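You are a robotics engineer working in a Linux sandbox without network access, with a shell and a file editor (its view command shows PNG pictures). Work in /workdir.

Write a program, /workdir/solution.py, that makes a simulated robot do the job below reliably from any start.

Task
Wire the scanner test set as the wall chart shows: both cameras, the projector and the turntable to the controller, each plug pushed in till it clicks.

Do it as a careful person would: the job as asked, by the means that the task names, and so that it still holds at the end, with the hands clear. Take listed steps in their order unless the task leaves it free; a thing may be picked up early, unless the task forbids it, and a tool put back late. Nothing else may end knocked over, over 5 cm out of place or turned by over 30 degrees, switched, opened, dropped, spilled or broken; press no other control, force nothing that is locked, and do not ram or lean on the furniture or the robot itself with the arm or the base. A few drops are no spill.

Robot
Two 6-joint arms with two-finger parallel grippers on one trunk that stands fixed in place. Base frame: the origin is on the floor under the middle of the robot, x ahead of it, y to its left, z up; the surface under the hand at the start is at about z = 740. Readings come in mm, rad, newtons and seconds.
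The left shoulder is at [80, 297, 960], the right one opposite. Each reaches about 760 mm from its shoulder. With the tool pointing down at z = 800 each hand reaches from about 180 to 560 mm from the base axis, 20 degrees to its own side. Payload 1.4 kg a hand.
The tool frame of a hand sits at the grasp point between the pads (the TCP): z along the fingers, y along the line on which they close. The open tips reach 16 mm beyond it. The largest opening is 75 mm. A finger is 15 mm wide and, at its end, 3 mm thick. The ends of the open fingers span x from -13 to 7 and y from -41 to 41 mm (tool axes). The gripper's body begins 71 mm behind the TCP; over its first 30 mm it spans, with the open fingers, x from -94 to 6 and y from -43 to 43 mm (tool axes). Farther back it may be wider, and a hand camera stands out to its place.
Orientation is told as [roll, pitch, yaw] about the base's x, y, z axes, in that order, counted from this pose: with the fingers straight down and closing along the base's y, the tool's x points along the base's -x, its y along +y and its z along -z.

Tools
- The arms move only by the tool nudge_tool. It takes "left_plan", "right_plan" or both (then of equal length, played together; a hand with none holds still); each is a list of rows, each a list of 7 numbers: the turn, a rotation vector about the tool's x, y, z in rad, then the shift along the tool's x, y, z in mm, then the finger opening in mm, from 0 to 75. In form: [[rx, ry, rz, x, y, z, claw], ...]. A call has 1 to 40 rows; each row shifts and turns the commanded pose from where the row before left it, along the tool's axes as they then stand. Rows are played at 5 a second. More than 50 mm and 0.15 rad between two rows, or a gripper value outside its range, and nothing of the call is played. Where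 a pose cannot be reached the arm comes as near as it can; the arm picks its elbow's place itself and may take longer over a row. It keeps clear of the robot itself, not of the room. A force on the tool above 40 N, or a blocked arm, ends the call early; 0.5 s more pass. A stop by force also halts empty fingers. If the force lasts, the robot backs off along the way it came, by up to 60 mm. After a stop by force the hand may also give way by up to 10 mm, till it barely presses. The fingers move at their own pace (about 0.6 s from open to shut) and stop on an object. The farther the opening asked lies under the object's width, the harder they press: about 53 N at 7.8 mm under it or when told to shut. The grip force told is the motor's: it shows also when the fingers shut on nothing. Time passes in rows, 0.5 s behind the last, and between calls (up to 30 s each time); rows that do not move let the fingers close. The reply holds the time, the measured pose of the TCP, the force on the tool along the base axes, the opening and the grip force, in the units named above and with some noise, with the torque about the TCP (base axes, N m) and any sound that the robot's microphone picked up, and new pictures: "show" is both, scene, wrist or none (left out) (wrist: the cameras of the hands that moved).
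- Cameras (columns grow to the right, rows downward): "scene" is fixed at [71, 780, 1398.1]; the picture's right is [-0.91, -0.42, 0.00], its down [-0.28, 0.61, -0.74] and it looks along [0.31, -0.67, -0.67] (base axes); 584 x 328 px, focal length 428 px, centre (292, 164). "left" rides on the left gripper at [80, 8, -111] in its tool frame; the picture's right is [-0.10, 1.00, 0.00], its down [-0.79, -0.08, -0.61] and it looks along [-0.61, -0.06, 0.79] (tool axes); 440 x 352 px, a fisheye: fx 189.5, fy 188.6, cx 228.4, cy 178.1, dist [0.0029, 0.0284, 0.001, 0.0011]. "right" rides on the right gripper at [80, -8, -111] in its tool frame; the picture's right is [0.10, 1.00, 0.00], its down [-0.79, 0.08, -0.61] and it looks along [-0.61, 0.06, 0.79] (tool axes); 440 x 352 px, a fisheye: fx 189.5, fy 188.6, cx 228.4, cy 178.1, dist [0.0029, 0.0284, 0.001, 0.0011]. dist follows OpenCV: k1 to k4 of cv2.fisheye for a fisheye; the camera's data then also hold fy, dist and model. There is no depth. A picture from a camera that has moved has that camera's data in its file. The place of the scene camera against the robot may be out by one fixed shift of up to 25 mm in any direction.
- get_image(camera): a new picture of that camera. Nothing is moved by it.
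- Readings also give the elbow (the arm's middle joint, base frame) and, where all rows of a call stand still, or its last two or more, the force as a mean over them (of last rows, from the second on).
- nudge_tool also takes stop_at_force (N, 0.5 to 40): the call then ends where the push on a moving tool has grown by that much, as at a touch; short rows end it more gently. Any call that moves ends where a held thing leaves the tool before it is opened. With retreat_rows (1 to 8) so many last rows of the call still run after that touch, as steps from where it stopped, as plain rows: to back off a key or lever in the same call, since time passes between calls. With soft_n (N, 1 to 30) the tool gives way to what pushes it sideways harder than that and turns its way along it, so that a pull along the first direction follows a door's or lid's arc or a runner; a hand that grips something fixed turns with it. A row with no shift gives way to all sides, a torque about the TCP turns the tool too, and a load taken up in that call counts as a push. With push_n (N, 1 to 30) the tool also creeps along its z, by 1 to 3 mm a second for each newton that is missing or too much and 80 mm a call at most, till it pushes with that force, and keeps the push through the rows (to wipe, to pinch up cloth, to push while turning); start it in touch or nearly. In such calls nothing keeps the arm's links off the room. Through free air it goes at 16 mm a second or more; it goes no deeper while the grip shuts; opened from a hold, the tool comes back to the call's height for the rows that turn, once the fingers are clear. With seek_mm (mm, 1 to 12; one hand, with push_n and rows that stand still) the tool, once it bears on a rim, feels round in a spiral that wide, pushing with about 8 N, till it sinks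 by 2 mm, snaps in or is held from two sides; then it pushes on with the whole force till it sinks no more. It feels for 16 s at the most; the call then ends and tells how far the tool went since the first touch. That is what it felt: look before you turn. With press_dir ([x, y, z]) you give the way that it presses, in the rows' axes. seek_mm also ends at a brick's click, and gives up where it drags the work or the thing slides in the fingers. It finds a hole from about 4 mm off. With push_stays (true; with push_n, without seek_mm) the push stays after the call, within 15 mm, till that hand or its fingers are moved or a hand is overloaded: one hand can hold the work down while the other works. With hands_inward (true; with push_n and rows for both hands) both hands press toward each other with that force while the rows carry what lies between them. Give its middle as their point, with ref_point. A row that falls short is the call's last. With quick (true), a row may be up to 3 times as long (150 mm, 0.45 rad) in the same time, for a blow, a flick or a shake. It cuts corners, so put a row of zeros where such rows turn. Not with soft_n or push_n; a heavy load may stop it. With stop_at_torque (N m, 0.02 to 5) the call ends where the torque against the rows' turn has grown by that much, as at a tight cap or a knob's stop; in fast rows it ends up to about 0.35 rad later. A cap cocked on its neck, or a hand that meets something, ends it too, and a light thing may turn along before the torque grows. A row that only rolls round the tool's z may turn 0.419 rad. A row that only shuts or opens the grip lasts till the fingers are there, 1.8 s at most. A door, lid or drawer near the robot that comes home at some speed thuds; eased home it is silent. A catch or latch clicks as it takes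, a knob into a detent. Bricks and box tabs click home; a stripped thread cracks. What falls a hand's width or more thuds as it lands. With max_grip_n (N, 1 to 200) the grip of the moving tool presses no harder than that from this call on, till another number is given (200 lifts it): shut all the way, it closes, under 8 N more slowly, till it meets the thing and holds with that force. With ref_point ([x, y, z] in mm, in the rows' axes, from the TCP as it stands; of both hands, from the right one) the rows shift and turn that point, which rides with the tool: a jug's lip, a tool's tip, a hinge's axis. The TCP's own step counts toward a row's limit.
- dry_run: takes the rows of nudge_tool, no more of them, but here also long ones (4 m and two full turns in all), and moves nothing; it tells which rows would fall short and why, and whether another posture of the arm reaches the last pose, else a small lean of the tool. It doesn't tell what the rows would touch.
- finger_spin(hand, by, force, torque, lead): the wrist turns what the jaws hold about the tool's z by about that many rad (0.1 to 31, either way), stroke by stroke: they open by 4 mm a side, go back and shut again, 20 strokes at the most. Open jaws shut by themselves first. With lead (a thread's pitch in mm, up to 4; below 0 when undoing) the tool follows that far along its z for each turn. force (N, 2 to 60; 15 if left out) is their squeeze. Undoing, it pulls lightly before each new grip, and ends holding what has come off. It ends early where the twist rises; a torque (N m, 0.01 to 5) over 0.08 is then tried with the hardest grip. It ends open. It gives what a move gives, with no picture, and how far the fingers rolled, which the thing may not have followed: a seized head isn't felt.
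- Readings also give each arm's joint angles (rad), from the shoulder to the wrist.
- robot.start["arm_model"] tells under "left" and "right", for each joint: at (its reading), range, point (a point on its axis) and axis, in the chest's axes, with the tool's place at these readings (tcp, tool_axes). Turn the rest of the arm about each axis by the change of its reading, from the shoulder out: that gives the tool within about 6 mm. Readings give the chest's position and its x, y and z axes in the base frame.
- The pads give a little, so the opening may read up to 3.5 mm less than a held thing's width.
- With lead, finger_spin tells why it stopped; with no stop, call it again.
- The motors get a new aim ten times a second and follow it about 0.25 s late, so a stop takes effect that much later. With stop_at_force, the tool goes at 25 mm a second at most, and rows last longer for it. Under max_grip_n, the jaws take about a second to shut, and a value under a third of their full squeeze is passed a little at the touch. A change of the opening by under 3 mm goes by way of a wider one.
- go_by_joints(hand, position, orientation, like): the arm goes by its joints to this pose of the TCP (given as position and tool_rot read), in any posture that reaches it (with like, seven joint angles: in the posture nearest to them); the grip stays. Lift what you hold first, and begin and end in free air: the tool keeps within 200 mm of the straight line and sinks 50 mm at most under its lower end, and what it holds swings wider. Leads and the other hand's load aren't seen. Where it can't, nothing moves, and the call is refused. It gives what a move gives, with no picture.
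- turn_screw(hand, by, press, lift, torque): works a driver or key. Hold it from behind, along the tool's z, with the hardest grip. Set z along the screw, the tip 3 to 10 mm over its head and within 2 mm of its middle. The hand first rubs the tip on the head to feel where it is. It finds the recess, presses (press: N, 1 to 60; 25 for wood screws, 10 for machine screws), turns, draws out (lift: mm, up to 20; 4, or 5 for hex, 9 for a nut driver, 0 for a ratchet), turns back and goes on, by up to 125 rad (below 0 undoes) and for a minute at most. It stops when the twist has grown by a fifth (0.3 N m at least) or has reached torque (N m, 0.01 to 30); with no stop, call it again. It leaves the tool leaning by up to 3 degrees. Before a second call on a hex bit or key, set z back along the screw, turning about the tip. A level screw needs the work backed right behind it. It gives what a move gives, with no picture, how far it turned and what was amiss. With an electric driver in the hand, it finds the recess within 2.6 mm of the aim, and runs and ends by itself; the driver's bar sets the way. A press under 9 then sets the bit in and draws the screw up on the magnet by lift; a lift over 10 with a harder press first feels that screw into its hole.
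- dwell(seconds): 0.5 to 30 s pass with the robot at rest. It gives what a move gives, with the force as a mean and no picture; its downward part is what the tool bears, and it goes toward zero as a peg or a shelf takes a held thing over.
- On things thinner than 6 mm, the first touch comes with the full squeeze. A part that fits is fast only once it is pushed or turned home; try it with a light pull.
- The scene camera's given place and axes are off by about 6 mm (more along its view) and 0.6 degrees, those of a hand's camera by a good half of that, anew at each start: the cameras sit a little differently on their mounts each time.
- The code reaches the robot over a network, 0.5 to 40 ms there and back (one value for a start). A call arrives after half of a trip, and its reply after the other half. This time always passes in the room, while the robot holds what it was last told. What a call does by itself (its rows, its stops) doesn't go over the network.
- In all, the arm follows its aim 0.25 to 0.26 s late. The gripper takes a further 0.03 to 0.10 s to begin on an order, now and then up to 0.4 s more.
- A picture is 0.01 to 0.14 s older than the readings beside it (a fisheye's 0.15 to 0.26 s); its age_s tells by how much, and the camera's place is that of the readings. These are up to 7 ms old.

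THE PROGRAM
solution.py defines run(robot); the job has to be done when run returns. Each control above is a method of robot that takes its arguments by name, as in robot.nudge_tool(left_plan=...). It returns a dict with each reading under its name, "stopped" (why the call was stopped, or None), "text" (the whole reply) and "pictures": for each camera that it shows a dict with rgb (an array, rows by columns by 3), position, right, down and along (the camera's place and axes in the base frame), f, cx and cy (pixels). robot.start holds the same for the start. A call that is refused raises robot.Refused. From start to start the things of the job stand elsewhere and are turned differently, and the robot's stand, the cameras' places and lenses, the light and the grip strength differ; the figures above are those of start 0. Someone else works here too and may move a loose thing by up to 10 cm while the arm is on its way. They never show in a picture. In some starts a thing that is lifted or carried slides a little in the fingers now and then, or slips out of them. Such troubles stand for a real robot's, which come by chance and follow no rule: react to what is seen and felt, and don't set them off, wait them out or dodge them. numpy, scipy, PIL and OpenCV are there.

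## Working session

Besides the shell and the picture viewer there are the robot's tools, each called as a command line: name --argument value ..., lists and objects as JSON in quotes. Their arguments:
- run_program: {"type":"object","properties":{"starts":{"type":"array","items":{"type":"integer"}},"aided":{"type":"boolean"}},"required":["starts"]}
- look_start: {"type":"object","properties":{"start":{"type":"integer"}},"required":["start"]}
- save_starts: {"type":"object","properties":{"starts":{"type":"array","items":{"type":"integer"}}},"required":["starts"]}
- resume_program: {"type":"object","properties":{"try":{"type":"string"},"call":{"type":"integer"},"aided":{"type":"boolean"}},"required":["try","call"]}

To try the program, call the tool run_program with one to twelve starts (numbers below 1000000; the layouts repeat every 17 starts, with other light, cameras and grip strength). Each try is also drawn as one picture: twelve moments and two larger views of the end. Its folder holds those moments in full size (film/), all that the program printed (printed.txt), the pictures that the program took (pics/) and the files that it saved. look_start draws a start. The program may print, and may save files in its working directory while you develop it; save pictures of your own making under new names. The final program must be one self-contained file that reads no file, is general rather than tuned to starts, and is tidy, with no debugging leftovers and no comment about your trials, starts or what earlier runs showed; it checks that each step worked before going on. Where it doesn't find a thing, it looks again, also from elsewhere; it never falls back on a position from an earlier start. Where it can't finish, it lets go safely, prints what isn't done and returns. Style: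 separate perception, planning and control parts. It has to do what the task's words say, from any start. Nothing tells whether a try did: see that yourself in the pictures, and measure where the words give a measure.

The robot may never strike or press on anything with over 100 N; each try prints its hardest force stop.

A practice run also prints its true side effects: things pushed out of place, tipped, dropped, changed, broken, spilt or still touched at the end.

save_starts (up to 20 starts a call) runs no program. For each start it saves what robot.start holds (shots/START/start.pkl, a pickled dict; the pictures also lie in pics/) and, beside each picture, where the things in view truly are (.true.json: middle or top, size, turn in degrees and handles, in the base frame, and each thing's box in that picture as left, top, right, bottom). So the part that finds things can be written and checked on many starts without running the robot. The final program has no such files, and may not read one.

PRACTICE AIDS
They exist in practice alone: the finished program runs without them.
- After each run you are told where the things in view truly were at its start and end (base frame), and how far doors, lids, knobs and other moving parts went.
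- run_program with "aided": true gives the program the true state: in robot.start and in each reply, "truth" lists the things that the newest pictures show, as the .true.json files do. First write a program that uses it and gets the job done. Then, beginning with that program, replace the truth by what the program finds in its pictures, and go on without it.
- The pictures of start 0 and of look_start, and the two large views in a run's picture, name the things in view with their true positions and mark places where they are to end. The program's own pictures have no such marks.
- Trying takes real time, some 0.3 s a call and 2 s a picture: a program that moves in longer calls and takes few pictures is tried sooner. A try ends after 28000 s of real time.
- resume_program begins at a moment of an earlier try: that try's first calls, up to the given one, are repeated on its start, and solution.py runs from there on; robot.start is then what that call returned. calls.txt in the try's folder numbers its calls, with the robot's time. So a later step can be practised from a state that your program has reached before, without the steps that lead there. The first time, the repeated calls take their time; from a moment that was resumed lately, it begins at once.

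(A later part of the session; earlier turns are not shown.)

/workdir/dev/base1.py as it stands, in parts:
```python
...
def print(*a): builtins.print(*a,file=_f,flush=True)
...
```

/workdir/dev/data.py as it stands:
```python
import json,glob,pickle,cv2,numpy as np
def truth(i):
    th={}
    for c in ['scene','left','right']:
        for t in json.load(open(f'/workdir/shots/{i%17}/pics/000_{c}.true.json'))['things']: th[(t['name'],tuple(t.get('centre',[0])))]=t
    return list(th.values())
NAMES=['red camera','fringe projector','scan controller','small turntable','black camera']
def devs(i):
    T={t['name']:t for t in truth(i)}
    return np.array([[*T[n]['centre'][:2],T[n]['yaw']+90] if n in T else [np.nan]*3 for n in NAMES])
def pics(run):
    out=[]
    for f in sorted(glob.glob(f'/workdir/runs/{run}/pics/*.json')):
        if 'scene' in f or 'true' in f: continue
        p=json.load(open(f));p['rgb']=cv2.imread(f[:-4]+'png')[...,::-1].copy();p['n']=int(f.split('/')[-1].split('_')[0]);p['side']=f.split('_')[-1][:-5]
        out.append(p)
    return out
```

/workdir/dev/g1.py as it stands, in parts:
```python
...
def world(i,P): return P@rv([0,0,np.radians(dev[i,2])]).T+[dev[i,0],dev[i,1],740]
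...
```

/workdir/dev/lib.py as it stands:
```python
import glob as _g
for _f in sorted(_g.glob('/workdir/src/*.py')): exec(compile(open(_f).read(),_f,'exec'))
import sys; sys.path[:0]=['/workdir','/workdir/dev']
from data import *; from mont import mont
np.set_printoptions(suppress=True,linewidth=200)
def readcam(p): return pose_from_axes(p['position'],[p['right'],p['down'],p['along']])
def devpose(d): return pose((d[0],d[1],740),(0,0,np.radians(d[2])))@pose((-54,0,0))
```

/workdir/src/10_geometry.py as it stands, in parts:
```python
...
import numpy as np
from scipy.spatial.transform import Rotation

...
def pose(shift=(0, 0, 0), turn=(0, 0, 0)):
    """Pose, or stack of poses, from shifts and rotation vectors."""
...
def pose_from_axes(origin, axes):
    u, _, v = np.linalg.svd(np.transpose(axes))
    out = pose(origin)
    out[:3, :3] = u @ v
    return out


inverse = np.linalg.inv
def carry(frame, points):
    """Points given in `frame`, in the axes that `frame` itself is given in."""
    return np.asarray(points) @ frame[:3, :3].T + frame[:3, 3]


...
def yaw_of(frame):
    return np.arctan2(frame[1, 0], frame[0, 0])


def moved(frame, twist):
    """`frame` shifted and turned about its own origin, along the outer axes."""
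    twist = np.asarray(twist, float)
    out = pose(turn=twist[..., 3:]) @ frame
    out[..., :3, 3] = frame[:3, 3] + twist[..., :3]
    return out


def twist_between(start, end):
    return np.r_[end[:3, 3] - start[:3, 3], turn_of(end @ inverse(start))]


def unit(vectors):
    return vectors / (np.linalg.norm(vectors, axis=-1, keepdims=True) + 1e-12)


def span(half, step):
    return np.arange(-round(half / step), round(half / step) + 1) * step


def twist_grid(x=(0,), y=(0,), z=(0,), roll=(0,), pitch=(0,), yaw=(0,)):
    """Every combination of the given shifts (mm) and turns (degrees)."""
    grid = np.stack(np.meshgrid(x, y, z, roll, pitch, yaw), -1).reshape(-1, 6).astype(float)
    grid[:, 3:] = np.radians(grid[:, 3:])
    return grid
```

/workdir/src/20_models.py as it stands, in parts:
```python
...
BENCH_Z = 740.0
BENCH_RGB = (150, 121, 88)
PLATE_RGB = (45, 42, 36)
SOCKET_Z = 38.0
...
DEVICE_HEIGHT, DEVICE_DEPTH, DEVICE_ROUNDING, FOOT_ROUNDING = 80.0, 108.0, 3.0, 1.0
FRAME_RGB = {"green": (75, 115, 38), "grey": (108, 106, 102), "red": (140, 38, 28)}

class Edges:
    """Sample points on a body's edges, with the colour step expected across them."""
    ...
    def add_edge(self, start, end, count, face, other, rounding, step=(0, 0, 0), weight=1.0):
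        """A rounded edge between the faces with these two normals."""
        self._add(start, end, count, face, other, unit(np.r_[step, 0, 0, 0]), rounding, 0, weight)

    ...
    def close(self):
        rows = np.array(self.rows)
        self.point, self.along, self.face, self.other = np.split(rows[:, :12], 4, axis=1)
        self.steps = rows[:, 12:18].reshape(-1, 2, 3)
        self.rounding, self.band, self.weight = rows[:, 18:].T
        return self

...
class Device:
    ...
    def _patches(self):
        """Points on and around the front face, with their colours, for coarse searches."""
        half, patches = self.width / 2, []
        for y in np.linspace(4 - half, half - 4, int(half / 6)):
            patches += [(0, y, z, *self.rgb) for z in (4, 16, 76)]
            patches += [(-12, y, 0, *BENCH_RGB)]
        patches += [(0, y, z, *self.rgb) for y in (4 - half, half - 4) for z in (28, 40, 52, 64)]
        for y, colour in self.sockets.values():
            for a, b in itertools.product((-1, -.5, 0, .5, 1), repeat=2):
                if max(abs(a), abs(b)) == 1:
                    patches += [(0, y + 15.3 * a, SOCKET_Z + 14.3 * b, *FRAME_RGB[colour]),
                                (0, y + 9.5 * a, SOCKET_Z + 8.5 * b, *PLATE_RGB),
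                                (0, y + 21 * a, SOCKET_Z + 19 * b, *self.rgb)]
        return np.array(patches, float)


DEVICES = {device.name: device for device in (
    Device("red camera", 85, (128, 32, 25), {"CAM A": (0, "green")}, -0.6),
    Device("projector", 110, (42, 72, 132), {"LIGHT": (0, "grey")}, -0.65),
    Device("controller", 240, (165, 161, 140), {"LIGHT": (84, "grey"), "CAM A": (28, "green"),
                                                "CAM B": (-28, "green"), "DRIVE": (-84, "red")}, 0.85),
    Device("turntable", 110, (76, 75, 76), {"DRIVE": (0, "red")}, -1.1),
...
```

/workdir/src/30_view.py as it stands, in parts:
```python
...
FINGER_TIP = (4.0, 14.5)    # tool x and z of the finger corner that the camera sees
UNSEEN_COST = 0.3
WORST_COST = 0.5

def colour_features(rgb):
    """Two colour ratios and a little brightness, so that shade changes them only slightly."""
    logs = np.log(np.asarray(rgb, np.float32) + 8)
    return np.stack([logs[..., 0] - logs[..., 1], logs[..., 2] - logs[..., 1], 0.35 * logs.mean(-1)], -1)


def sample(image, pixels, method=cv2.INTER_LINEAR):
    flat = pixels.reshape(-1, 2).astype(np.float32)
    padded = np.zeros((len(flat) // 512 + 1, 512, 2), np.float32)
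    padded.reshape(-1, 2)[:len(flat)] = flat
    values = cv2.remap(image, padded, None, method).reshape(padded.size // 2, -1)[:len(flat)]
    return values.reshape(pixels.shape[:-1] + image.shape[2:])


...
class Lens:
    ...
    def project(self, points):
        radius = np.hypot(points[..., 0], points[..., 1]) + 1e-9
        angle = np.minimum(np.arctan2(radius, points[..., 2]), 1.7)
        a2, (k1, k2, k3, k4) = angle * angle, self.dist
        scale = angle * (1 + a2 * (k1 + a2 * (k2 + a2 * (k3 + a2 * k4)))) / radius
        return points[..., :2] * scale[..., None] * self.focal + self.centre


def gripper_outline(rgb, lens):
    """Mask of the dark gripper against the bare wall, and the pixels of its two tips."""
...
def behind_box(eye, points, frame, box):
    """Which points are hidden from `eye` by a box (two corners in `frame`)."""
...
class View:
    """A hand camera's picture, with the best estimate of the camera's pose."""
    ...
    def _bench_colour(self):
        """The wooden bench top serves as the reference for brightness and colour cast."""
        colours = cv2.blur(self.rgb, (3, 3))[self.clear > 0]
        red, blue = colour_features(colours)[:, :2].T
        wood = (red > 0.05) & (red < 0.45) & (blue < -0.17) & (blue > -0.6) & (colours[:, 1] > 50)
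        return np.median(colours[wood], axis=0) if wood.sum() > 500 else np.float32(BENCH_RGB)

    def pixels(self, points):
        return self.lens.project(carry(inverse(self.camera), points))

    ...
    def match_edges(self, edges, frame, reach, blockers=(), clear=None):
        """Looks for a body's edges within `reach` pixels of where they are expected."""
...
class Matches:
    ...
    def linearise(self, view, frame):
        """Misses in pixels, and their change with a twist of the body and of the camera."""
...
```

View /workdir/v/a.png

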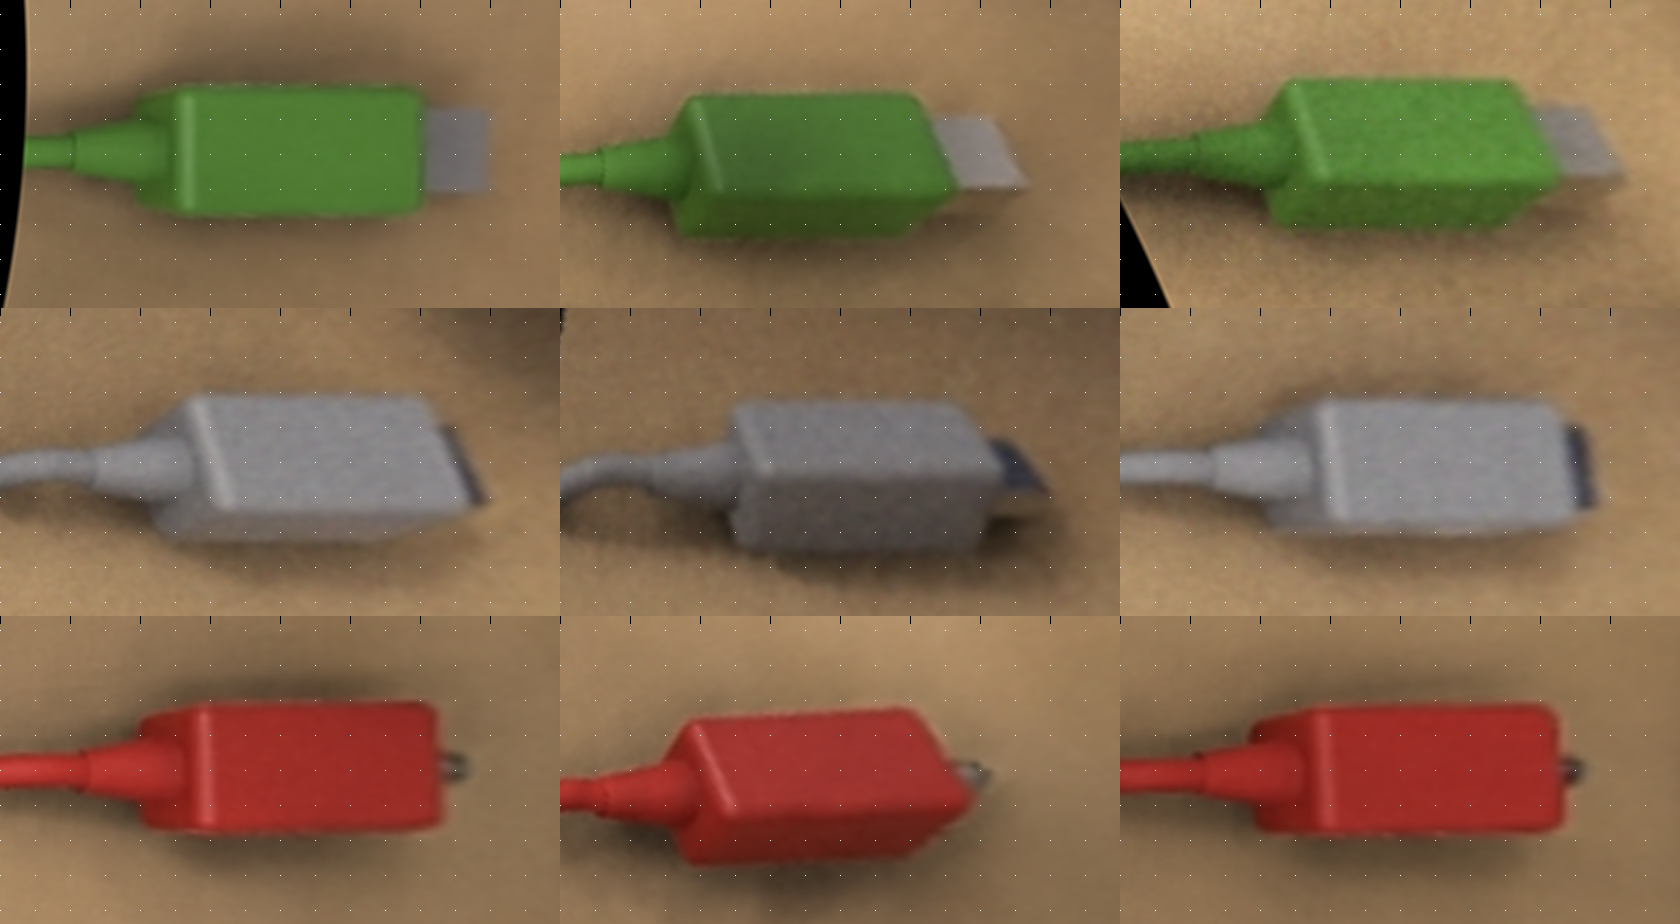

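```bash
cd /workdir; cat >> src/20_models.py <<'E'
PLUG_HALF = np.array([16.0, 9.0, 8.0])
PLUG_ROUNDING = 1.5
BOOT_END = -31.0


class PlugType:
    def __init__(self, colour, rgb, nose):
        self.colour, self.rgb, self.nose = colour, rgb, nose
        self.tip = pose((PLUG_HALF[0] + nose, 0, 0))
        self.box = np.array([(BOOT_END, -11, -10), (PLUG_HALF[0] + nose, 11, 10)])
        self.edges = self._edges()
        own = [(x, y, 8) for x in np.linspace(-13, 13.5, 6) for y in (-6.5, 0, 6.5)]
        own += [(x, 0, 2) for x in (-19, -22, -25, -28, -31)] + [(-16, y, -3) for y in (-6.5, 6.5)]
        around = [(x, y, 4) for x in (-12, -4, 4, 12) for y in (-15, 15)]
        around += [(x, y, 0) for x in (-36, 32) for y in (-10, 10)] + [(44, y, 2) for y in (-4, 4)]
        self.own_patches = np.array([(*point, *rgb) for point in own], float)
        self.patches = np.vstack([self.own_patches, [(*point, *BENCH_RGB) for point in around]])

    def _edges(self):
        edges, axes = Edges(), np.eye(3)
        for along in range(3):
            reach = axes[along] * (PLUG_HALF[along] - 2.5)
            for a, b in itertools.product((-1, 1), repeat=2):
                face, other = a * axes[along - 1], b * axes[along - 2]
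                middle = (face + other) * PLUG_HALF
                edges.add_edge(middle - reach, middle + reach, int(PLUG_HALF[along]) + 2, face, other,
                               PLUG_ROUNDING)
        return edges.close()


PLUG_TYPES = {kind.colour: kind for kind in (
    PlugType("green", (76, 128, 48), 12.0),
    PlugType("grey", (128, 128, 134), 8.0),
    PlugType("red", (150, 42, 36), 9.0))}

# The wall chart: each lead's label and colour, and the device that it joins to the controller.
WIRING = (("LIGHT", "grey", "projector"), ("DRIVE", "red", "turntable"),
          ("CAM A", "green", "red camera"), ("CAM B", "green", "black camera"))

E
cat > src/15_chain.py <<'E'

class Chain:
    """Kinematics of one arm, as its motors read it."""

    def __init__(self, model, chest):
        self.used = np.linalg.norm(model["axis"], axis=1) > 0.5
        self.zero = np.array(model["at"])[self.used]
        self.limits = np.array(model["range"])[self.used]
        self.points = (np.array(model["point"]) + chest)[self.used]
        self.axes = unit(np.array(model["axis"])[self.used])
        self.tool = pose_from_axes(np.add(model["tcp"], chest), model["tool_axes"])

    def forward(self, joints):
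        return self.forward_with_jacobian(joints)[0]

    def forward_with_jacobian(self, joints):
        steps = pose(self.points, self.axes * (joints - self.zero)[:, None]) @ pose(-self.points)
        links = np.array(list(itertools.accumulate(steps, np.matmul)))
        axes = np.einsum("nij,nj->ni", links[:, :3, :3], self.axes)
        points = np.einsum("nij,nj->ni", links[:, :3, :3], self.points) + links[:, :3, 3]
        tool = links[-1] @ self.tool
        return tool, np.c_[np.cross(axes, tool[:3, 3] - points), axes].T

    def solve(self, goal, joints):
        for _ in range(40):
            tool, jacobian = self.forward_with_jacobian(joints)
            step = np.linalg.lstsq(jacobian, twist_between(tool, goal), rcond=None)[0]
            joints = joints + step / max(1, abs(step).max() / 0.3)
            if abs(step).max() < 1e-5:
                break
        return joints

    def margin(self, joints):
        return min((joints - self.limits[:, 0]).min(), (self.limits[:, 1] - joints).min())

E
cat > src/40_world.py <<'E'

def robust_weights(misses, reach):
    return 1 / (1 + (misses / (reach / 5)) ** 2) / 0.6 ** 2


def narrow_down(cost_of, covariance, count=600, rounds=3):
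    """Random search that closes in on the twist of least cost, within a given uncertainty."""
    random = np.random.default_rng(0)
    information, best, spread = inverse(covariance), np.zeros(6), covariance
    for _ in range(rounds):
        twists = np.vstack([best, random.multivariate_normal(best, spread, count, method="cholesky")])
        costs = cost_of(twists) + 0.0007 * ((twists @ information) * twists).sum(1)
        elite = twists[np.argsort(costs)[:count // 20]]
        best, spread = elite[0], np.cov(elite.T) + 0.02 * spread
    return best


class ArmModel:
    """Where a hand and its camera truly are, given the motor readings."""

    ERROR_SPREAD = np.r_[np.radians([0.8, 1, 1, 3.5, 2.5, 2.5]), [4] * 3, np.radians([0.6] * 3), [1.5] * 3]
    PLAY_SPREAD = np.array([4, 2, 2, 4, 4, 4]) / 1000

    def __init__(self, start, side):
        picture = start["pictures"][side]
        self.chain = Chain(start["arm_model"][side], np.array(start["chest position"]))
        self.lens = Lens(picture)
        camera = pose_from_axes(picture["position"], [picture[axis] for axis in ("right", "down", "along")])
        self.mount = inverse(self.chain.tool) @ camera
        self.masks = {}
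        self.error = np.zeros(15)   # joint offsets, twist of the hand, shift of the arm's foot

    def calibrate_mount(self, shots):
        """Finds the camera's place on the hand from (opening, rgb) pictures of the fingers."""
        openings = np.array([opening for opening, _ in shots])
        masks, tips = zip(*(gripper_outline(rgb, self.lens) for _, rgb in shots))

        def misses(values):
            points = [[(FINGER_TIP[0], side * (opening / 2 + values[3]), FINGER_TIP[1]) for side in (-1, 1)]
                      for opening in openings]
            seen = self.lens.project(carry(inverse(pose(values[:3]) @ self.mount), points))
            return np.r_[(seen - tips).ravel(), values[3] - 2.1]

        fit = least_squares(misses, (0, 0, 0, 2.1))
        if abs(fit.fun).max() > 2 or abs(fit.x).max() > 20:
            return False
        self.mount = pose(fit.x[:3]) @ self.mount
        self.masks = dict(zip(openings, masks))
        return True

    def mask(self, opening):
        nearest = sorted(self.masks, key=lambda known: abs(known - opening))[0]
        grown = np.ones((1, 2 * int(0.7 * abs(nearest - opening)) + 1), np.uint8)
        return cv2.dilate(self.masks[nearest].astype(np.uint8), grown)

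    def tool(self, joints, error=None):
        error = self.error if error is None else error
        return pose(error[12:]) @ self.chain.forward(joints + error[:6]) @ pose(error[6:9], error[9:12])

    def joints_for(self, tool, near):
        error = self.error
        goal = pose(-error[12:]) @ tool @ inverse(pose(error[6:9], error[9:12]))
        return self.chain.solve(goal, near + error[:6]) - error[:6]

    def camera_jacobian(self, joints):
        camera = self.tool(joints) @ self.mount
        return np.transpose([twist_between(camera, self.tool(joints, self.error + step) @ self.mount)
                             for step in np.eye(15) * 1e-4]) * 1e4


class World:
    """A Kalman filter over both arms' errors and the devices' places (x, y, yaw)."""

    PLANAR = [0, 1, 5]
    UNKNOWN = np.array([30, 30, 0.15])

    def __init__(self, arms):
        self.arms = arms
        self.slot = {side: np.arange(15) + 15 * k for k, side in enumerate(arms)}
        self.slot.update({name: np.arange(3) + 30 + 3 * k for k, name in enumerate(DEVICES)})
        self.covariance = np.diag(np.r_[np.tile(ArmModel.ERROR_SPREAD, 2), np.tile(self.UNKNOWN, 5)] ** 2)
        self.frames = {}

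    def socket(self, name, label):
        return self.frames[name] @ DEVICES[name].socket(label)

    def loosen(self, name, spread):
        """Allows for a device having moved by about this much."""
        self.covariance[self.slot[name], self.slot[name]] += np.square(spread)

    def blockers(self, but=None):
        return [(frame, DEVICES[name].box) for name, frame in self.frames.items() if name != but]

    def _prior(self, side, joints):
        """How the camera's twist and the devices' places depend on the state, and their covariance."""
        jacobian = self.arms[side].camera_jacobian(joints)
        link = np.zeros((21, 45))
        link[:6, self.slot[side]] = jacobian
        link[6:, 30:] = np.eye(15)
        covariance = link @ self.covariance @ link.T
        play = jacobian[:, :6] * ArmModel.PLAY_SPREAD
        covariance[:6, :6] += play @ play.T + np.diag([0.3] * 3 + [0.001] * 3) ** 2
        return link, covariance

    def discover(self, view, side, joints, names):
        """First guess of the camera's pose and of the named devices, searched all over the bench."""
        to_camera, sighted = inverse(view.camera), {}
        for name in names:
            frame = pose((view.camera[0, 3] + 300, view.camera[1, 3], BENCH_Z))
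            for grid in (twist_grid(span(80, 40), span(480, 6), span(60, 6)),
                         twist_grid(span(30, 10), span(24, 3), span(21, 3), roll=span(4, 4), yaw=span(10, 10))):
                frames = moved(frame, grid)
                frame = frames[view.costs(DEVICES[name].patches, to_camera @ frames).argmin()]
            sighted[name] = carry(to_camera @ frame, (0, 0, SOCKET_Z))

        def standing(cameras, name):
            if name in self.frames:
                return self.frames[name]
            rays = cameras[..., :3, :3] @ sighted[name]
            length = (BENCH_Z + SOCKET_Z - cameras[..., 2:3, 3]) / rays[..., 2:]
            return pose(cameras[..., :3, 3] + length * rays - (0, 0, SOCKET_Z))

        def cost_of(twists):
            cameras = moved(view.camera, twists)
            return sum(view.costs(DEVICES[name].patches, inverse(cameras) @ standing(cameras, name))
                       for name in {*names, *self.frames})

        view.camera = moved(view.camera, narrow_down(cost_of, self._prior(side, joints)[1][:6, :6], 3000))
        for name in names:
            self.relocate(view, name, standing(view.camera, name), 12)

    def relocate(self, view, name, near, reach):
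        frames = moved(near, twist_grid(span(reach, 4), span(reach, 3), yaw=span(20, 5)))
        costs = view.costs(DEVICES[name].patches, inverse(view.camera) @ frames)
        self.frames[name] = frames[costs.argmin()]
        self.loosen(name, self.UNKNOWN)

    def align(self, view, side, joints):
        """Coarse pose of the camera, from the colours of the known devices."""
        patches = np.vstack([np.c_[carry(frame, DEVICES[name].patches[:, :3]), DEVICES[name].patches[:, 3:]]
                             for name, frame in self.frames.items()])
        twist = narrow_down(lambda twists: 3 * view.costs(patches, inverse(moved(view.camera, twists))),
                            2 * self._prior(side, joints)[1][:6, :6])
        view.camera = moved(view.camera, twist)

    def refine(self, view, side, joints, blockers=()):
        """Fits the camera and the devices to the picture's edges; tells each device's share of hits."""
        arm = self.arms[side]
        for name in self.frames:
            self.loosen(name, (0.2, 0.2, 0.001))
        link, covariance = self._prior(side, joints)
        expected, information = arm.tool(joints) @ arm.mount, inverse(covariance)
        change = np.r_[twist_between(expected, view.camera), np.zeros(15)]
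        frames, support = dict(self.frames), {}
        for reach in (4, 4, 3, 3, 2, 2):
            normal, gradient = information.copy(), -information @ change
            for name, frame in frames.items():
                edges, columns = DEVICES[name].edges, np.r_[:6, self.slot[name] - 24]
                matches = view.match_edges(edges, frame, reach, [*self.blockers(name), *blockers])
                misses, body, camera = matches.linearise(view, frame)
                jacobian = np.c_[camera, body[:, self.PLANAR]]
                weights = edges.weight[matches.index] * robust_weights(misses, reach)
                normal[np.ix_(columns, columns)] += jacobian.T @ (jacobian * weights[:, None])
                gradient[columns] += jacobian.T @ (weights * misses)
                support[name] = int((abs(misses) < 0.6).sum()), matches.sought
            change += np.linalg.solve(normal, gradient)
            view.camera = moved(expected, change[:6])
            for name, frame in self.frames.items():
                x, y, yaw = change[self.slot[name] - 24]
                frames[name] = moved(frame, (x, y, 0, 0, 0, yaw))
        view.support = support
        hits, sought = np.sum(list(support.values()), axis=0)
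        if hits < 40 or hits < 0.55 * sought:
            return False
        gain = self.covariance @ link.T @ information
        self.covariance -= gain @ (covariance - inverse(normal)) @ gain.T
        self.covariance = (self.covariance + self.covariance.T) / 2
        for other, model in self.arms.items():
            model.error = model.error + (gain @ change)[self.slot[other]]
        self.frames = frames
        return True


def fit_plug(view, kind, frame, spread, expected=None, blockers=(), clear=None, reaches=(3, 3, 2, 2, 1.5)):
    """Fits a plug's outline. `spread` is how far it may be from `expected`, as a twist in its own axes."""
    expected = frame if expected is None else expected
    own_axes = np.kron(np.eye(2), expected[:3, :3].T) / np.array(spread)[:, None]
    information = own_axes.T @ own_axes
    for reach in reaches:
        matches = view.match_edges(kind.edges, frame, reach, blockers, clear)
        misses, jacobian, _ = matches.linearise(view, frame)
        weights = kind.edges.weight[matches.index] * robust_weights(misses, reach)
        normal = information + jacobian.T @ (jacobian * weights[:, None])
        gradient = jacobian.T @ (weights * misses) + information @ twist_between(frame, expected)
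        frame = moved(frame, np.linalg.solve(normal, gradient))
    return frame, (abs(misses) < 0.6).sum() / max(matches.sought, 20)


def find_lying_plugs(view, world, kind):
    """Plugs of one kind that lie on the bench, as (cost, frame), best first."""
    eye, to_camera = view.camera[:3, 3], inverse(view.camera)
    spots = moved(pose((380, eye[1], BENCH_Z + PLUG_HALF[2])), twist_grid(span(210, 3), span(420, 3)))
    spots = spots[view.costs(kind.own_patches[[4, 7, 10, 13]], to_camera @ spots) < 0.25]
    for frame, box in world.blockers():
        spots = spots[~behind_box(eye, spots[:, :3, 3] + (0, 0, 8), frame, box + [(0, -15, 0), (300, 15, 40)])]
    if not len(spots):
        return []
    frames = (spots[:, None] @ pose(turn=twist_grid(yaw=span(120, 15))[:, 3:])).reshape(-1, 4, 4)
    costs, found = view.costs(kind.patches, to_camera @ frames), []
    while len(costs) and costs.min() < 0.24 and len(found) < 6:
        spot = frames[costs.argmin()]
        nearby = moved(spot, twist_grid(span(3, 1), span(3, 1), yaw=span(9, 3)))
        fine = view.costs(kind.patches, to_camera @ nearby)
        frame, share = fit_plug(view, kind, nearby[fine.argmin()], (3, 3, 0.05, 0.002, 0.002, 0.1))
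        found.append((fine.min(), share, frame))
        apart = np.linalg.norm(frames[:, :3, 3] - spot[:3, 3], axis=1) > 17
        frames, costs = frames[apart], costs[apart]
    return found

E
sed -i 's/^from scipy.spatial.transform import Rotation/from scipy.optimize import least_squares\nfrom scipy.spatial.transform import Rotation/' src/10_geometry.py
cd dev; cat > w1.py <<'E'
from lib import *; import time
for run,st in(('003_start1',1),('003_start7',7),('004_start11',11)):
    S=pickle.load(open(f'/workdir/shots/{st}/start.pkl','rb'));P=pics(run);D=devs(st)
    A={s:ArmModel(S,s) for s in('left','right')};M0={s:A[s].mount for s in A};W=World(A)
    for k,s in enumerate(A): print(A[s].calibrate_mount([(w,P[2+2*j+k]['rgb']) for j,w in enumerate((75,33.7,17.7))]),end=' ')
    for n,p in enumerate(P[8:]):
        t=time.time();s=p['side'];a=A[s];q=a.chain.solve(readcam(p)@inverse(M0[s]),a.chain.zero)
        v=View(p['rgb'],a.lens,a.tool(q)@a.mount,a.mask(75));c0=v.camera
        if n<2: W.discover(v,s,q,list(DEVICES)[:3] if s=='left' else list(DEVICES)[3:])
        else: W.align(v,s,q)
        ok=W.refine(v,s,q)
        if n<4 or not ok: print(s[0],ok,(twist_between(c0,v.camera)*[1,1,1,57,57,57]).round(1),list(v.support.values()),'%.1fs'%(time.time()-t))
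        else: print('%.1f/%.2f'%(np.linalg.norm(twist_between(c0,v.camera)[:3]),np.divide(*np.sum(list(v.support.values()),0))),end=' ')
        if n<1:
            for k in PLUG_TYPES.values(): print('  ',k.colour,' | '.join('%.2f %.2f %.0f,%.0f %.0f'%(c,sh,f[0,3],f[1,3],57.3*yaw_of(f)) for c,sh,f in find_lying_plugs(v,W,k)))
    print();print([(twist_between(devpose(d),W.frames[n])[[0,1,5]]*[1,1,57.3]).round(1).tolist() for d,n in zip(D,DEVICES) if not np.isnan(d[0])])
E
python3 w1.py
```

```text
True True l True [-13.2  -0.2  -5.7  -1.2   5.2  -0.6] [(13, 25), (82, 91), (65, 150)] 1.2s
   green 0.21 0.73 391,416 2 | 0.23 0.85 384,88 -1
   grey 0.06 0.32 379,287 17 | 0.12 0.42 218,129 86 | 0.10 0.32 363,281 19 | 0.13 0.28 217,111 -74 | 0.12 0.41 391,296 39 | 0.13 0.37 218,145 70
   red 0.19 0.56 437,-43 140 | 0.20 0.58 418,-36 136 | 0.24 0.40 377,-161 100
r False [ -4.3 -15.8  10.1  -5.3  -3.3   5.3] [(35, 68), (30, 43), (18, 163), (18, 86), (33, 41)] 0.8s
l False [ 7.   5.9  0.9  0.9 -2.5 -3.5] [(7, 52), (24, 78), (117, 234), (0, 0), (0, 8)] 0.1s
r False [-4.2 11.4  1.  -0.9  0.4  0.3] [(23, 81), (3, 98), (163, 237), (13, 42), (17, 90)] 0.1s
9.2/0.62 r False [-30.2 -62.8 -19.9 -18.3   8.9   2.2] [(0, 0), (0, 34), (23, 181), (0, 14), (13, 90)] 0.1s
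15.4/0.64 r False [-13.5  15.3   1.2  -3.   -0.6   1. ] [(14, 57), (14, 65), (24, 191), (8, 42), (11, 90)] 0.1s
l False [ 4.4  2.3 -0.9  0.1 -0.4 -1.1] [(31, 64), (43, 44), (36, 122), (0, 0), (14, 39)] 0.1s
r False [-26.7 -21.9  10.2  -6.7   6.7  10.4] [(0, 0), (0, 0), (22, 126), (0, 0), (12, 90)] 0.1s
5.9/0.59 11.1/0.61 l False [ 4.3  3.  -0.7  0.5  0.2 -0.7] [(24, 84), (60, 68), (89, 202), (28, 67), (0, 0)] 0.1s
1.9/0.58 l False [13.6 10.8 -3.1  1.2 -0.2 -1.5] [(2, 10), (68, 69), (73, 203), (1, 14), (24, 72)] 0.1s
4.6/0.65 l False [ 7.5  6.3 -1.5  0.8  0.7 -1.4] [(36, 85), (67, 70), (72, 140), (0, 0), (17, 72)] 0.1s
r False [ 5.2 -2.4  2.  -0.9 -1.   1. ] [(0, 7), (0, 52), (130, 182), (0, 0), (12, 74)] 0.1s
l False [ 8.   6.4  1.2  0.7 -1.2 -0.9] [(20, 85), (65, 69), (50, 175), (17, 43), (8, 72)] 0.1s
5.0/0.80 l False [ 2.8 -0.3 -3.2  0.1  0.2 -1. ] [(23, 81), (71, 71), (50, 159), (19, 40), (21, 72)] 0.1s
4.6/0.75 
[[-26.7, 1.3, 5.8], [-12.4, 50.7, -0.2], [195.7, -16.3, -22.1], [-2.6, 46.4, 13.8]]
True True l False [-0.4  7.8  3.9  4.3 -0.5  0.7] [(0, 0), (77, 97), (70, 215)] 1.3s
   green 0.20 0.42 330,72 4 | 0.23 0.28 332,401 -126 | 0.23 0.53 351,33 10
   grey 0.08 0.59 347,134 -29 | 0.09 0.83 411,254 -27 | 0.11 0.56 333,142 -28 | 0.14 0.44 393,261 -21 | 0.14 0.26 415,243 -72 | 0.13 0.62 358,128 -29
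   red 0.22 0.32 329,-110 0 | 0.23 0.54 364,-10 -23
r False [-8.5 -7.7  1.3 -2.9  2.4  0.9] [(0, 0), (76, 80), (24, 60), (2, 27), (28, 90)] 0.8s
l False [ 5.2  8.7  8.5  3.  -2.1  0.5] [(0, 0), (49, 95), (45, 88), (0, 0), (0, 0)] 0.1s
r False [-19.6 -11.8   9.3  -3.2   5.8   5.5] [(0, 0), (11, 57), (28, 127), (20, 91), (5, 96)] 0.1s
l False [13.   2.   1.4  0.8 -3.3  1.6] [(0, 0), (13, 98), (90, 90), (0, 0), (0, 0)] 0.1s
r False [ 19.    5.6 -29.6  -0.1  -7.4  -2.8] [(0, 0), (10, 48), (104, 232), (0, 0), (18, 90)] 0.1s
l False [ 5.1 10.2  5.3  4.3 -2.4  0.7] [(0, 0), (55, 113), (48, 109), (0, 0), (8, 90)] 0.1s
r False [-7.6 -7.  -1.7 -3.2  3.1 -2.7] [(0, 0), (18, 57), (122, 180), (8, 37), (30, 100)] 0.1s
l False [17.7 -1.7  2.7  0.3 -5.2  0.5] [(0, 0), (8, 77), (43, 142), (0, 0), (37, 90)] 0.1s
r False [-32.2  -5.4  -1.2   0.1  10.7   4. ] [(0, 0), (0, 0), (17, 35), (8, 32), (12, 21)] 0.1s
l False [  1.6  -0.1 -37.2   0.8  -2.    1.4] [(0, 0), (17, 64), (52, 175), (0, 0), (0, 0)] 0.1s
r False [-25.4  -9.7   0.   -2.1   6.4   2.9] [(0, 0), (0, 0), (32, 72), (20, 71), (8, 46)] 0.1s
l False [-1.5  3.7  5.4  0.9  0.9  1.1] [(0, 0), (76, 98), (40, 201), (0, 0), (20, 61)] 0.1s
r False [-30.5  -8.3 -11.8  -0.8   8.7   3.4] [(0, 0), (26, 65), (8, 74), (10, 47), (4, 27)] 0.1s
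l False [  0.4  -9.  -18.4  -3.2   0.    0.7] [(0, 0), (1, 35), (32, 208), (0, 0), (15, 88)] 0.1s
r False [-8.3 -4.2 -1.  -2.6  2.5  0.2] [(0, 0), (0, 0), (36, 98), (0, 2), (5, 72)] 0.1s
l False [ 8.4 16.8 14.   8.8 -4.7 -0.3] [(0, 0), (16, 98), (40, 196), (0, 2), (25, 90)] 0.1s
12.2/0.66 l False [  3.1  -0.4  -9.4  -3.5  -4.  -12.4] [(0, 0), (0, 1), (34, 252), (0, 0), (13, 90)] 0.1s
2.2/0.65 l False [ -4.1 -17.4  -3.4  -2.9  -3.1  -9.5] [(0, 0), (0, 8), (59, 257), (0, 1), (15, 90)] 0.1s
2.7/0.68 
[[-25.8, 33.6, -0.5], [11.5, -10.6, -3.9], [-4.5, -9.5, -3.8], [-83.8, 192.8, -27.0]]
True True l True [-6.5  2.9  8.2  1.8  2.7  1.8] [(0, 2), (54, 54), (50, 132)] 1.2s
   green 
   grey 0.06 0.81 387,311 18 | 0.11 0.63 370,305 18 | 0.11 0.69 399,316 22 | 0.12 0.54 422,186 22 | 0.15 0.55 586,632 -131 | 0.16 0.48 222,158 100
   red 0.20 0.41 397,-74 143 | 0.23 0.40 387,32 25
r False [-0.   9.4 13.8  0.5 -1.8  2.1] [(0, 0), (65, 80), (47, 146), (19, 67), (27, 64)] 0.8s
l False [  3.8 -12.2   1.    1.    2.2   8. ] [(0, 0), (37, 57), (35, 109), (0, 4), (0, 0)] 0.1s
r False [-9.6 25.6  7.9  6.1  3.4 -2.3] [(0, 0), (76, 95), (46, 179), (0, 6), (27, 81)] 0.1s
l False [-4.3  7.4  1.4 -0.3 -0.9 -5. ] [(0, 0), (82, 98), (49, 191), (7, 9), (0, 0)] 0.1s
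r False [-13.9  17.7   3.3   7.5   2.9   1.4] [(0, 0), (71, 98), (46, 153), (16, 32), (26, 72)] 0.1s
l False [  1.3  11.1  -3.5  -0.1  -1.7 -10.2] [(0, 0), (86, 98), (27, 93), (0, 5), (21, 50)] 0.1s
r False [ 30.3  13.3 -22.3   4.   -9.4  -7.1] [(0, 0), (3, 3), (66, 214), (4, 16), (26, 90)] 0.1s
l False [11.2  1.1 -0.8  2.9 -1.  -0.8] [(0, 0), (21, 67), (39, 124), (0, 0), (19, 26)] 0.1s
r False [16.2 10.   8.   5.2  0.6 -9.2] [(0, 0), (22, 69), (64, 91), (24, 92), (23, 55)] 0.1s
l False [-9.4 20.1 -6.4  2.8 -0.8 -4.8] [(0, 0), (34, 76), (41, 191), (7, 31), (0, 0)] 0.1s
r False [-12.3  10.3   3.5   1.6   0.2   4.5] [(0, 0), (0, 0), (56, 204), (15, 35), (14, 68)] 0.1s
l False [-2.   2.1 -4.8 -0.6  0.6 -0.2] [(0, 0), (81, 98), (39, 147), (35, 64), (19, 60)] 0.1s
r False [-4.8  0.9 -7.5  2.9  3.3  2.8] [(0, 0), (0, 0), (33, 180), (13, 87), (21, 64)] 0.1s
l False [  1.7  -7.3 -11.6  -1.5  -0.9   3.5] [(0, 0), (89, 98), (22, 143), (9, 23), (27, 72)] 0.1s
r False [ 17.2 -10.5   6.   -6.2  -5.7   1.4] [(0, 0), (0, 0), (24, 198), (7, 32), (19, 66)] 0.1s
l False [-2.  -7.5 -4.1 -0.1  1.2  2.8] [(0, 0), (81, 98), (58, 202), (4, 11), (32, 72)] 0.1s
r False [ 6.4 -8.   1.3 -3.6 -2.1 -3.8] [(0, 0), (0, 0), (51, 193), (7, 14), (10, 49)] 0.1s
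l False [ 1.  -2.  -8.2 -0.3  0.6  1.1] [(0, 0), (81, 98), (67, 201), (18, 60), (24, 72)] 0.1s
r False [-0.9 -9.9 -1.1 -0.7 -0.4 -4.3] [(0, 0), (0, 0), (47, 153), (7, 7), (20, 79)] 0.1s
l False [ 2.9 -3.1 -4.6 -0.7  3.2 -0.9] [(0, 0), (68, 98), (68, 170), (15, 34), (8, 61)] 0.1s
r False [ 0.3 -7.3 -3.8 -0.8 -0.1 -4.2] [(0, 0), (0, 0), (51, 186), (6, 6), (14, 86)] 0.1s
l False [-1.2 -3.1 -9.1 -0.1  1.2  0.6] [(0, 0), (79, 98), (37, 183), (15, 35), (28, 72)] 0.1s
r False [-0.1 -9.7 -1.1 -0.7  0.5 -5. ] [(0, 0), (0, 0), (53, 182), (6, 6), (18, 76)] 0.1s
l False [  3.9  17.9   1.5   2.5  -0.3 -11.1] [(0, 0), (63, 104), (27, 178), (11, 39), (7, 22)] 0.1s
r False [  3.4  16.4 -27.2   2.8  -2.1  -3.7] [(0, 0), (16, 54), (49, 227), (3, 8), (31, 81)] 0.1s
l False [-0.7 12.5  2.1  1.7  0.4 -8.4] [(0, 0), (65, 98), (38, 162), (13, 32), (20, 72)] 0.1s
r False [ 23.8 -11.9 -40.4  -1.1  -4.1  -1.5] [(0, 0), (3, 4), (40, 182), (4, 12), (33, 90)] 0.1s
l False [ 1.1 13.7  0.4  1.8 -0.2 -9. ] [(0, 0), (57, 101), (34, 162), (11, 32), (29, 60)] 0.1s
r False [ 16.5  -1.7 -35.8  -1.7  -3.8  -3.6] [(0, 0), (5, 7), (46, 205), (16, 31), (22, 90)] 0.1s

[[108.2, -328.5, 20.0], [-24.8, 12.7, -2.8], [92.0, -6.1, -4.4], [139.1, 24.7, 5.0]]
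```

```bash
cd /workdir/dev; cat > c1.py <<'E'
from lib import *
ALL=pickle.load(open('g3.pkl','rb'));R={}
for run,st,V,F,D in ALL:
    for v in V:
        if st==1 and v.side=='left': continue
        im=cv2.GaussianBlur(v.rgb,(0,0),.7);eye=v.camera[:3,3]
        B=[(d.name,d.patches,F[i]) for i,d in enumerate(DEVICES.values()) if not np.isnan(D[i,0])]
        for t in truth(st):
            if 'plug' in t['name']:
                k=PLUG_TYPES[t['name'].split()[0]];B.append((k.colour,k.patches,pose(t['centre'],(0,0,np.radians(t['yaw']+90)))@pose(((15-k.nose)/2,0,0))))
        for name,P,f in B:
            if np.linalg.norm(f[:3,3]-eye)>380: continue
            px=v.pixels(carry(f,P[:,:3]));ok=sample(v.clear,px)>.99;c=sample(im,px)
            for ref in np.unique(P[:,3:],axis=0):
                m=ok&(P[:,3:]==ref).all(1);R.setdefault((name,tuple(ref.astype(int).tolist())),[]).append(c[m])
def feat(c):
    l=np.log(c+25);return np.stack([l[...,0]-l[...,1],l[...,2]-l[...,1],.35*l.mean(-1)],-1)
for k,c in R.items():
    c=np.vstack(c);f=feat(c);m=np.median(f,0);print(k,np.median(c,0).round(),m.round(2),np.percentile(abs(f-m),70,axis=0).round(2))
E
python3 c1.py
```

```text
('projector', (42, 72, 132)) [45. 57. 87.] [-0.17  0.32  1.56] [0.07 0.05 0.06]
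('projector', (45, 42, 36)) [41. 34. 28.] [ 0.11 -0.12  1.43] [0.03 0.04 0.04]
('projector', (108, 106, 102)) [83. 83. 89.] [0.01 0.05 1.64] [0.03 0.04 0.04]
('projector', (150, 121, 88)) [109.  88.  66.] [ 0.17 -0.22  1.65] [0.01 0.02 0.04]
('green', (76, 128, 48)) [ 84. 116.  55.] [-0.27 -0.58  1.64] [0.13 0.12 0.05]
('green', (150, 121, 88)) [121. 101.  71.] [ 0.17 -0.26  1.68] [0.04 0.04 0.08]
('grey', (128, 128, 134)) [125. 118. 113.] [ 0.04 -0.01  1.74] [0.04 0.05 0.05]
('grey', (150, 121, 88)) [113.  94.  74.] [ 0.16 -0.22  1.67] [0.04 0.07 0.08]
('red camera', (45, 42, 36)) [40. 35. 26.] [ 0.1  -0.16  1.42] [0.03 0.03 0.04]
('red camera', (75, 115, 38)) [78. 71. 36.] [ 0.03 -0.46  1.56] [0.08 0.05 0.04]
('red camera', (128, 32, 25)) [102.  39.  27.] [ 0.67 -0.18  1.51] [0.08 0.08 0.06]
('red camera', (150, 121, 88)) [109.  85.  63.] [ 0.19 -0.23  1.64] [0.01 0.02 0.04]
('controller', (45, 42, 36)) [39. 32. 23.] [ 0.11 -0.15  1.41] [0.08 0.05 0.03]
('controller', (75, 115, 38)) [75. 84. 50.] [-0.08 -0.39  1.59] [0.05 0.09 0.05]
('controller', (108, 106, 102)) [95. 88. 80.] [ 0.07 -0.08  1.65] [0.01 0.02 0.05]
('controller', (140, 38, 28)) [105.  55.  43.] [ 0.49 -0.16  1.57] [0.11 0.02 0.06]
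('controller', (150, 121, 88)) [102.  83.  60.] [ 0.17 -0.23  1.63] [0.01 0.02 0.04]
('controller', (165, 161, 140)) [135. 124. 107.] [ 0.07 -0.12  1.75] [0.02 0.02 0.06]
('red', (150, 42, 36)) [146.  58.  48.] [ 0.77 -0.14  1.62] [0.33 0.06 0.07]
('red', (150, 121, 88)) [122.  92.  68.] [ 0.19 -0.24  1.66] [0.08 0.03 0.08]
('turntable', (45, 42, 36)) [47. 32. 23.] [ 0.23 -0.16  1.42] [0.07 0.03 0.05]
('turntable', (76, 75, 76)) [73. 65. 61.] [ 0.07 -0.04  1.58] [0.05 0.03 0.07]
('turntable', (140, 38, 28)) [96. 48. 40.] [ 0.54 -0.13  1.55] [0.12 0.03 0.05]
('turntable', (150, 121, 88)) [105.  84.  61.] [ 0.17 -0.24  1.63] [0.01 0.01 0.06]
('black camera', (36, 35, 31)) [38. 34. 26.] [ 0.08 -0.13  1.42] [0.05 0.08 0.07]
('black camera', (45, 42, 36)) [38. 35. 24.] [ 0.08 -0.18  1.41] [0.05 0.05 0.04]
('black camera', (75, 115, 38)) [58. 72. 35.] [-0.13 -0.46  1.53] [0.07 0.07 0.06]
('black camera', (150, 121, 88)) [108.  88.  64.] [ 0.16 -0.24  1.65] [0.01 0.01 0.07]
```

```bash
cd /workdir; python3 - <<'E'
s=open('src/20_models.py').read()
for a,b in [("PLATE_RGB = (45, 42, 36)","SHADED_BENCH_RGB = (118, 96, 70)\nPLATE_RGB = (40, 34, 26)"),
('{"green": (75, 115, 38), "grey": (108, 106, 102), "red": (140, 38, 28)}','{"green": (72, 98, 36), "grey": (104, 98, 96), "red": (122, 42, 32)}'),
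("(-12, y, 0, *BENCH_RGB)","(-12, y, 0, *SHADED_BENCH_RGB)"),("(*point, *BENCH_RGB)","(*point, *SHADED_BENCH_RGB)"),
("            for a, b in itertools.product((-1, -.5","            blurred = np.average([FRAME_RGB[colour], PLATE_RGB, self.rgb], axis=0, weights=(4, 1, 1))\n            for a, b in itertools.product((-1, -.5"),
("14.3 * b, *FRAME_RGB[colour])","14.3 * b, *blurred)"),
("(128, 32, 25)","(104, 37, 26)"),("(42, 72, 132)","(45, 60, 96)"),("(165, 161, 140)","(142, 131, 113)"),("(76, 75, 76)","(73, 66, 63)"),("(36, 35, 31)","(38, 33, 26)"),
("(76, 128, 48)","(82, 124, 50)"),("(128, 128, 134)","(128, 123, 121)"),("(150, 42, 36)","(152, 48, 42)")]:
    assert a in s,a; s=s.replace(a,b)
open('src/20_models.py','w').write(s)
s=open('src/30_view.py').read()
for a,b in [("UNSEEN_COST = 0.3","UNSEEN_COST = 0.15"),("WORST_COST = 0.5","WORST_COST = 0.25"),("np.float32) + 8)","np.float32) + 25)"),
("    return np.stack([logs[..., 0] - logs[..., 1], logs[..., 2] - logs[..., 1], 0.35 * logs.mean(-1)], -1)","    ratios = 0.5 * np.tanh(2 * (logs[..., ::2] - logs[..., 1:2]))\n    return np.concatenate([ratios, 0.35 * logs.mean(-1, keepdims=True)], -1)"),
("(red > 0.05) & (red < 0.45) & (blue < -0.17) & (blue > -0.6)","(red > 0.03) & (red < 0.33) & (blue < -0.14) & (blue > -0.4)")]:
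    assert a in s,a; s=s.replace(a,b)
open('src/30_view.py','w').write(s)
s=open('src/40_world.py').read()
s=s.replace("< 0.25]","< 0.14]").replace("< 0.24 and","< 0.14 and").replace("0.0007 *","0.0004 *")
open('src/40_world.py','w').write(s)
s=open('dev/w1.py').read()
s=s.replace("if n<4 or not ok:","if n<2:")
open('dev/w1.py','w').write(s)
E
cd dev; python3 w1.py
```

```text
True True l True [-16.2   2.5  -1.6   0.4   6.5  -0. ] [(90, 90), (91, 91), (149, 155)] 1.4s
   green 0.09 0.95 387,430 -1 | 0.09 0.78 374,101 -2 | 0.11 0.83 309,56 13 | 0.12 0.54 371,427 -4 | 0.13 0.47 358,102 -1
   grey 0.04 0.60 375,297 18 | 0.06 0.45 210,137 103 | 0.06 0.45 210,123 -68 | 0.07 0.41 205,155 102 | 0.08 0.40 214,106 -87 | 0.06 0.42 363,294 14
   red 0.08 0.92 420,-23 -18 | 0.09 0.56 406,-15 136 | 0.10 0.54 384,-145 123 | 0.11 0.62 367,-142 132 | 0.12 0.51 390,-7 -10 | 0.13 0.36 351,3 43
r True [ -7.8 -10.    5.   -3.    0.3   3.2] [(61, 61), (80, 80), (195, 195), (95, 98), (90, 90)] 0.8s
3.8/0.99 8.9/0.99 2.2/0.98 1.9/0.98 7.3/0.84 3.9/0.88 3.3/1.00 6.2/0.96 4.2/1.00 1.4/0.99 2.8/0.98 1.8/0.98 4.6/1.00 0.8/0.94 3.0/0.99 1.1/0.93 3.3/0.99 4.7/0.96 5.7/0.99 4.4/0.97 
[[-20.4, 11.5, 2.4], [-13.6, 12.3, 1.8], [-7.1, 12.7, 2.1], [-3.2, 12.4, 2.8]]
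True True l True [ 8.2 -3.6  0.1 -0.8 -3.1  1.4] [(90, 90), (119, 120), (254, 254)] 1.3s
   green 0.08 0.87 360,34 5 | 0.09 0.85 334,365 4 | 0.11 0.82 388,-13 10 | 0.12 0.48 313,363 -16 | 0.11 0.37 347,37 14 | 0.12 0.15 375,-12 15
   grey 0.04 0.82 374,104 -27 | 0.04 0.82 429,228 -25 | 0.07 0.49 357,112 -27 | 0.07 0.37 412,234 -18 | 0.08 0.65 383,99 -25 | 0.10 0.31 439,219 -57
   red 0.09 0.73 409,-69 -14 | 0.11 0.41 399,-66 -11 | 0.12 0.37 383,-195 135 | 0.12 0.22 366,-178 105 | 0.13 0.06 356,-194 4 | 0.13 0.24 379,-50 4
r True [-2.  -5.1  1.9 -3.4  3.1 -1.4] [(45, 51), (80, 80), (224, 225), (106, 107), (90, 90)] 0.9s
2.8/1.00 6.1/1.00 1.7/1.00 1.8/0.98 3.4/0.82 1.4/0.92 1.2/0.99 2.3/0.96 1.3/0.99 2.2/1.00 1.4/0.97 2.2/0.99 2.5/0.99 2.7/0.91 1.5/0.99 1.5/0.95 0.7/0.99 2.0/0.93 2.9/0.99 2.4/0.95 
[[8.6, -13.4, -1.5], [0.6, -13.4, -1.8], [-6.4, -13.3, -1.9], [-10.0, -14.0, -0.9]]
True True l True [ 2.  -1.4  0.2 -0.4 -0.5  1.3] [(90, 90), (55, 55), (216, 216)] 1.2s
   green 0.09 0.82 396,100 -8 | 0.12 0.85 419,58 3 | 0.12 0.67 435,430 -9 | 0.12 0.55 386,105 -1 | 0.14 0.35 422,430 -8
   grey 0.04 0.77 407,297 18 | 0.06 0.79 449,168 19 | 0.06 0.59 394,293 17 | 0.08 0.61 237,143 90 | 0.07 0.62 420,303 22 | 0.09 0.67 237,130 -92
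   red 0.09 0.87 418,3 9 | 0.09 0.60 435,-120 138 | 0.11 0.50 424,-124 112 | 0.11 0.41 396,10 10 | 0.12 0.46 384,8 23 | 0.13 0.26 360,2 50
r True [ 4.8  8.1  4.1  2.7 -2.2 -1.5] [(63, 64), (78, 80), (220, 221), (71, 71), (90, 90)] 0.8s
2.5/0.99 7.2/0.99 1.9/0.98 2.4/0.98 2.5/0.85 3.6/0.92 0.9/1.00 3.4/0.96 2.2/1.00 1.0/1.00 1.2/0.99 1.5/0.98 3.0/1.00 1.7/0.97 2.0/0.99 1.0/0.96 3.1/0.99 2.3/0.95 2.3/0.99 2.2/0.96 0.9/1.00 0.5/0.97 1.4/1.00 2.8/0.98 2.6/1.00 3.2/0.98 0.9/1.00 1.1/0.97 
[[2.7, 8.7, 0.6], [4.6, 8.8, 1.1], [9.0, 8.9, 0.6], [11.9, 8.1, 0.5]]
```

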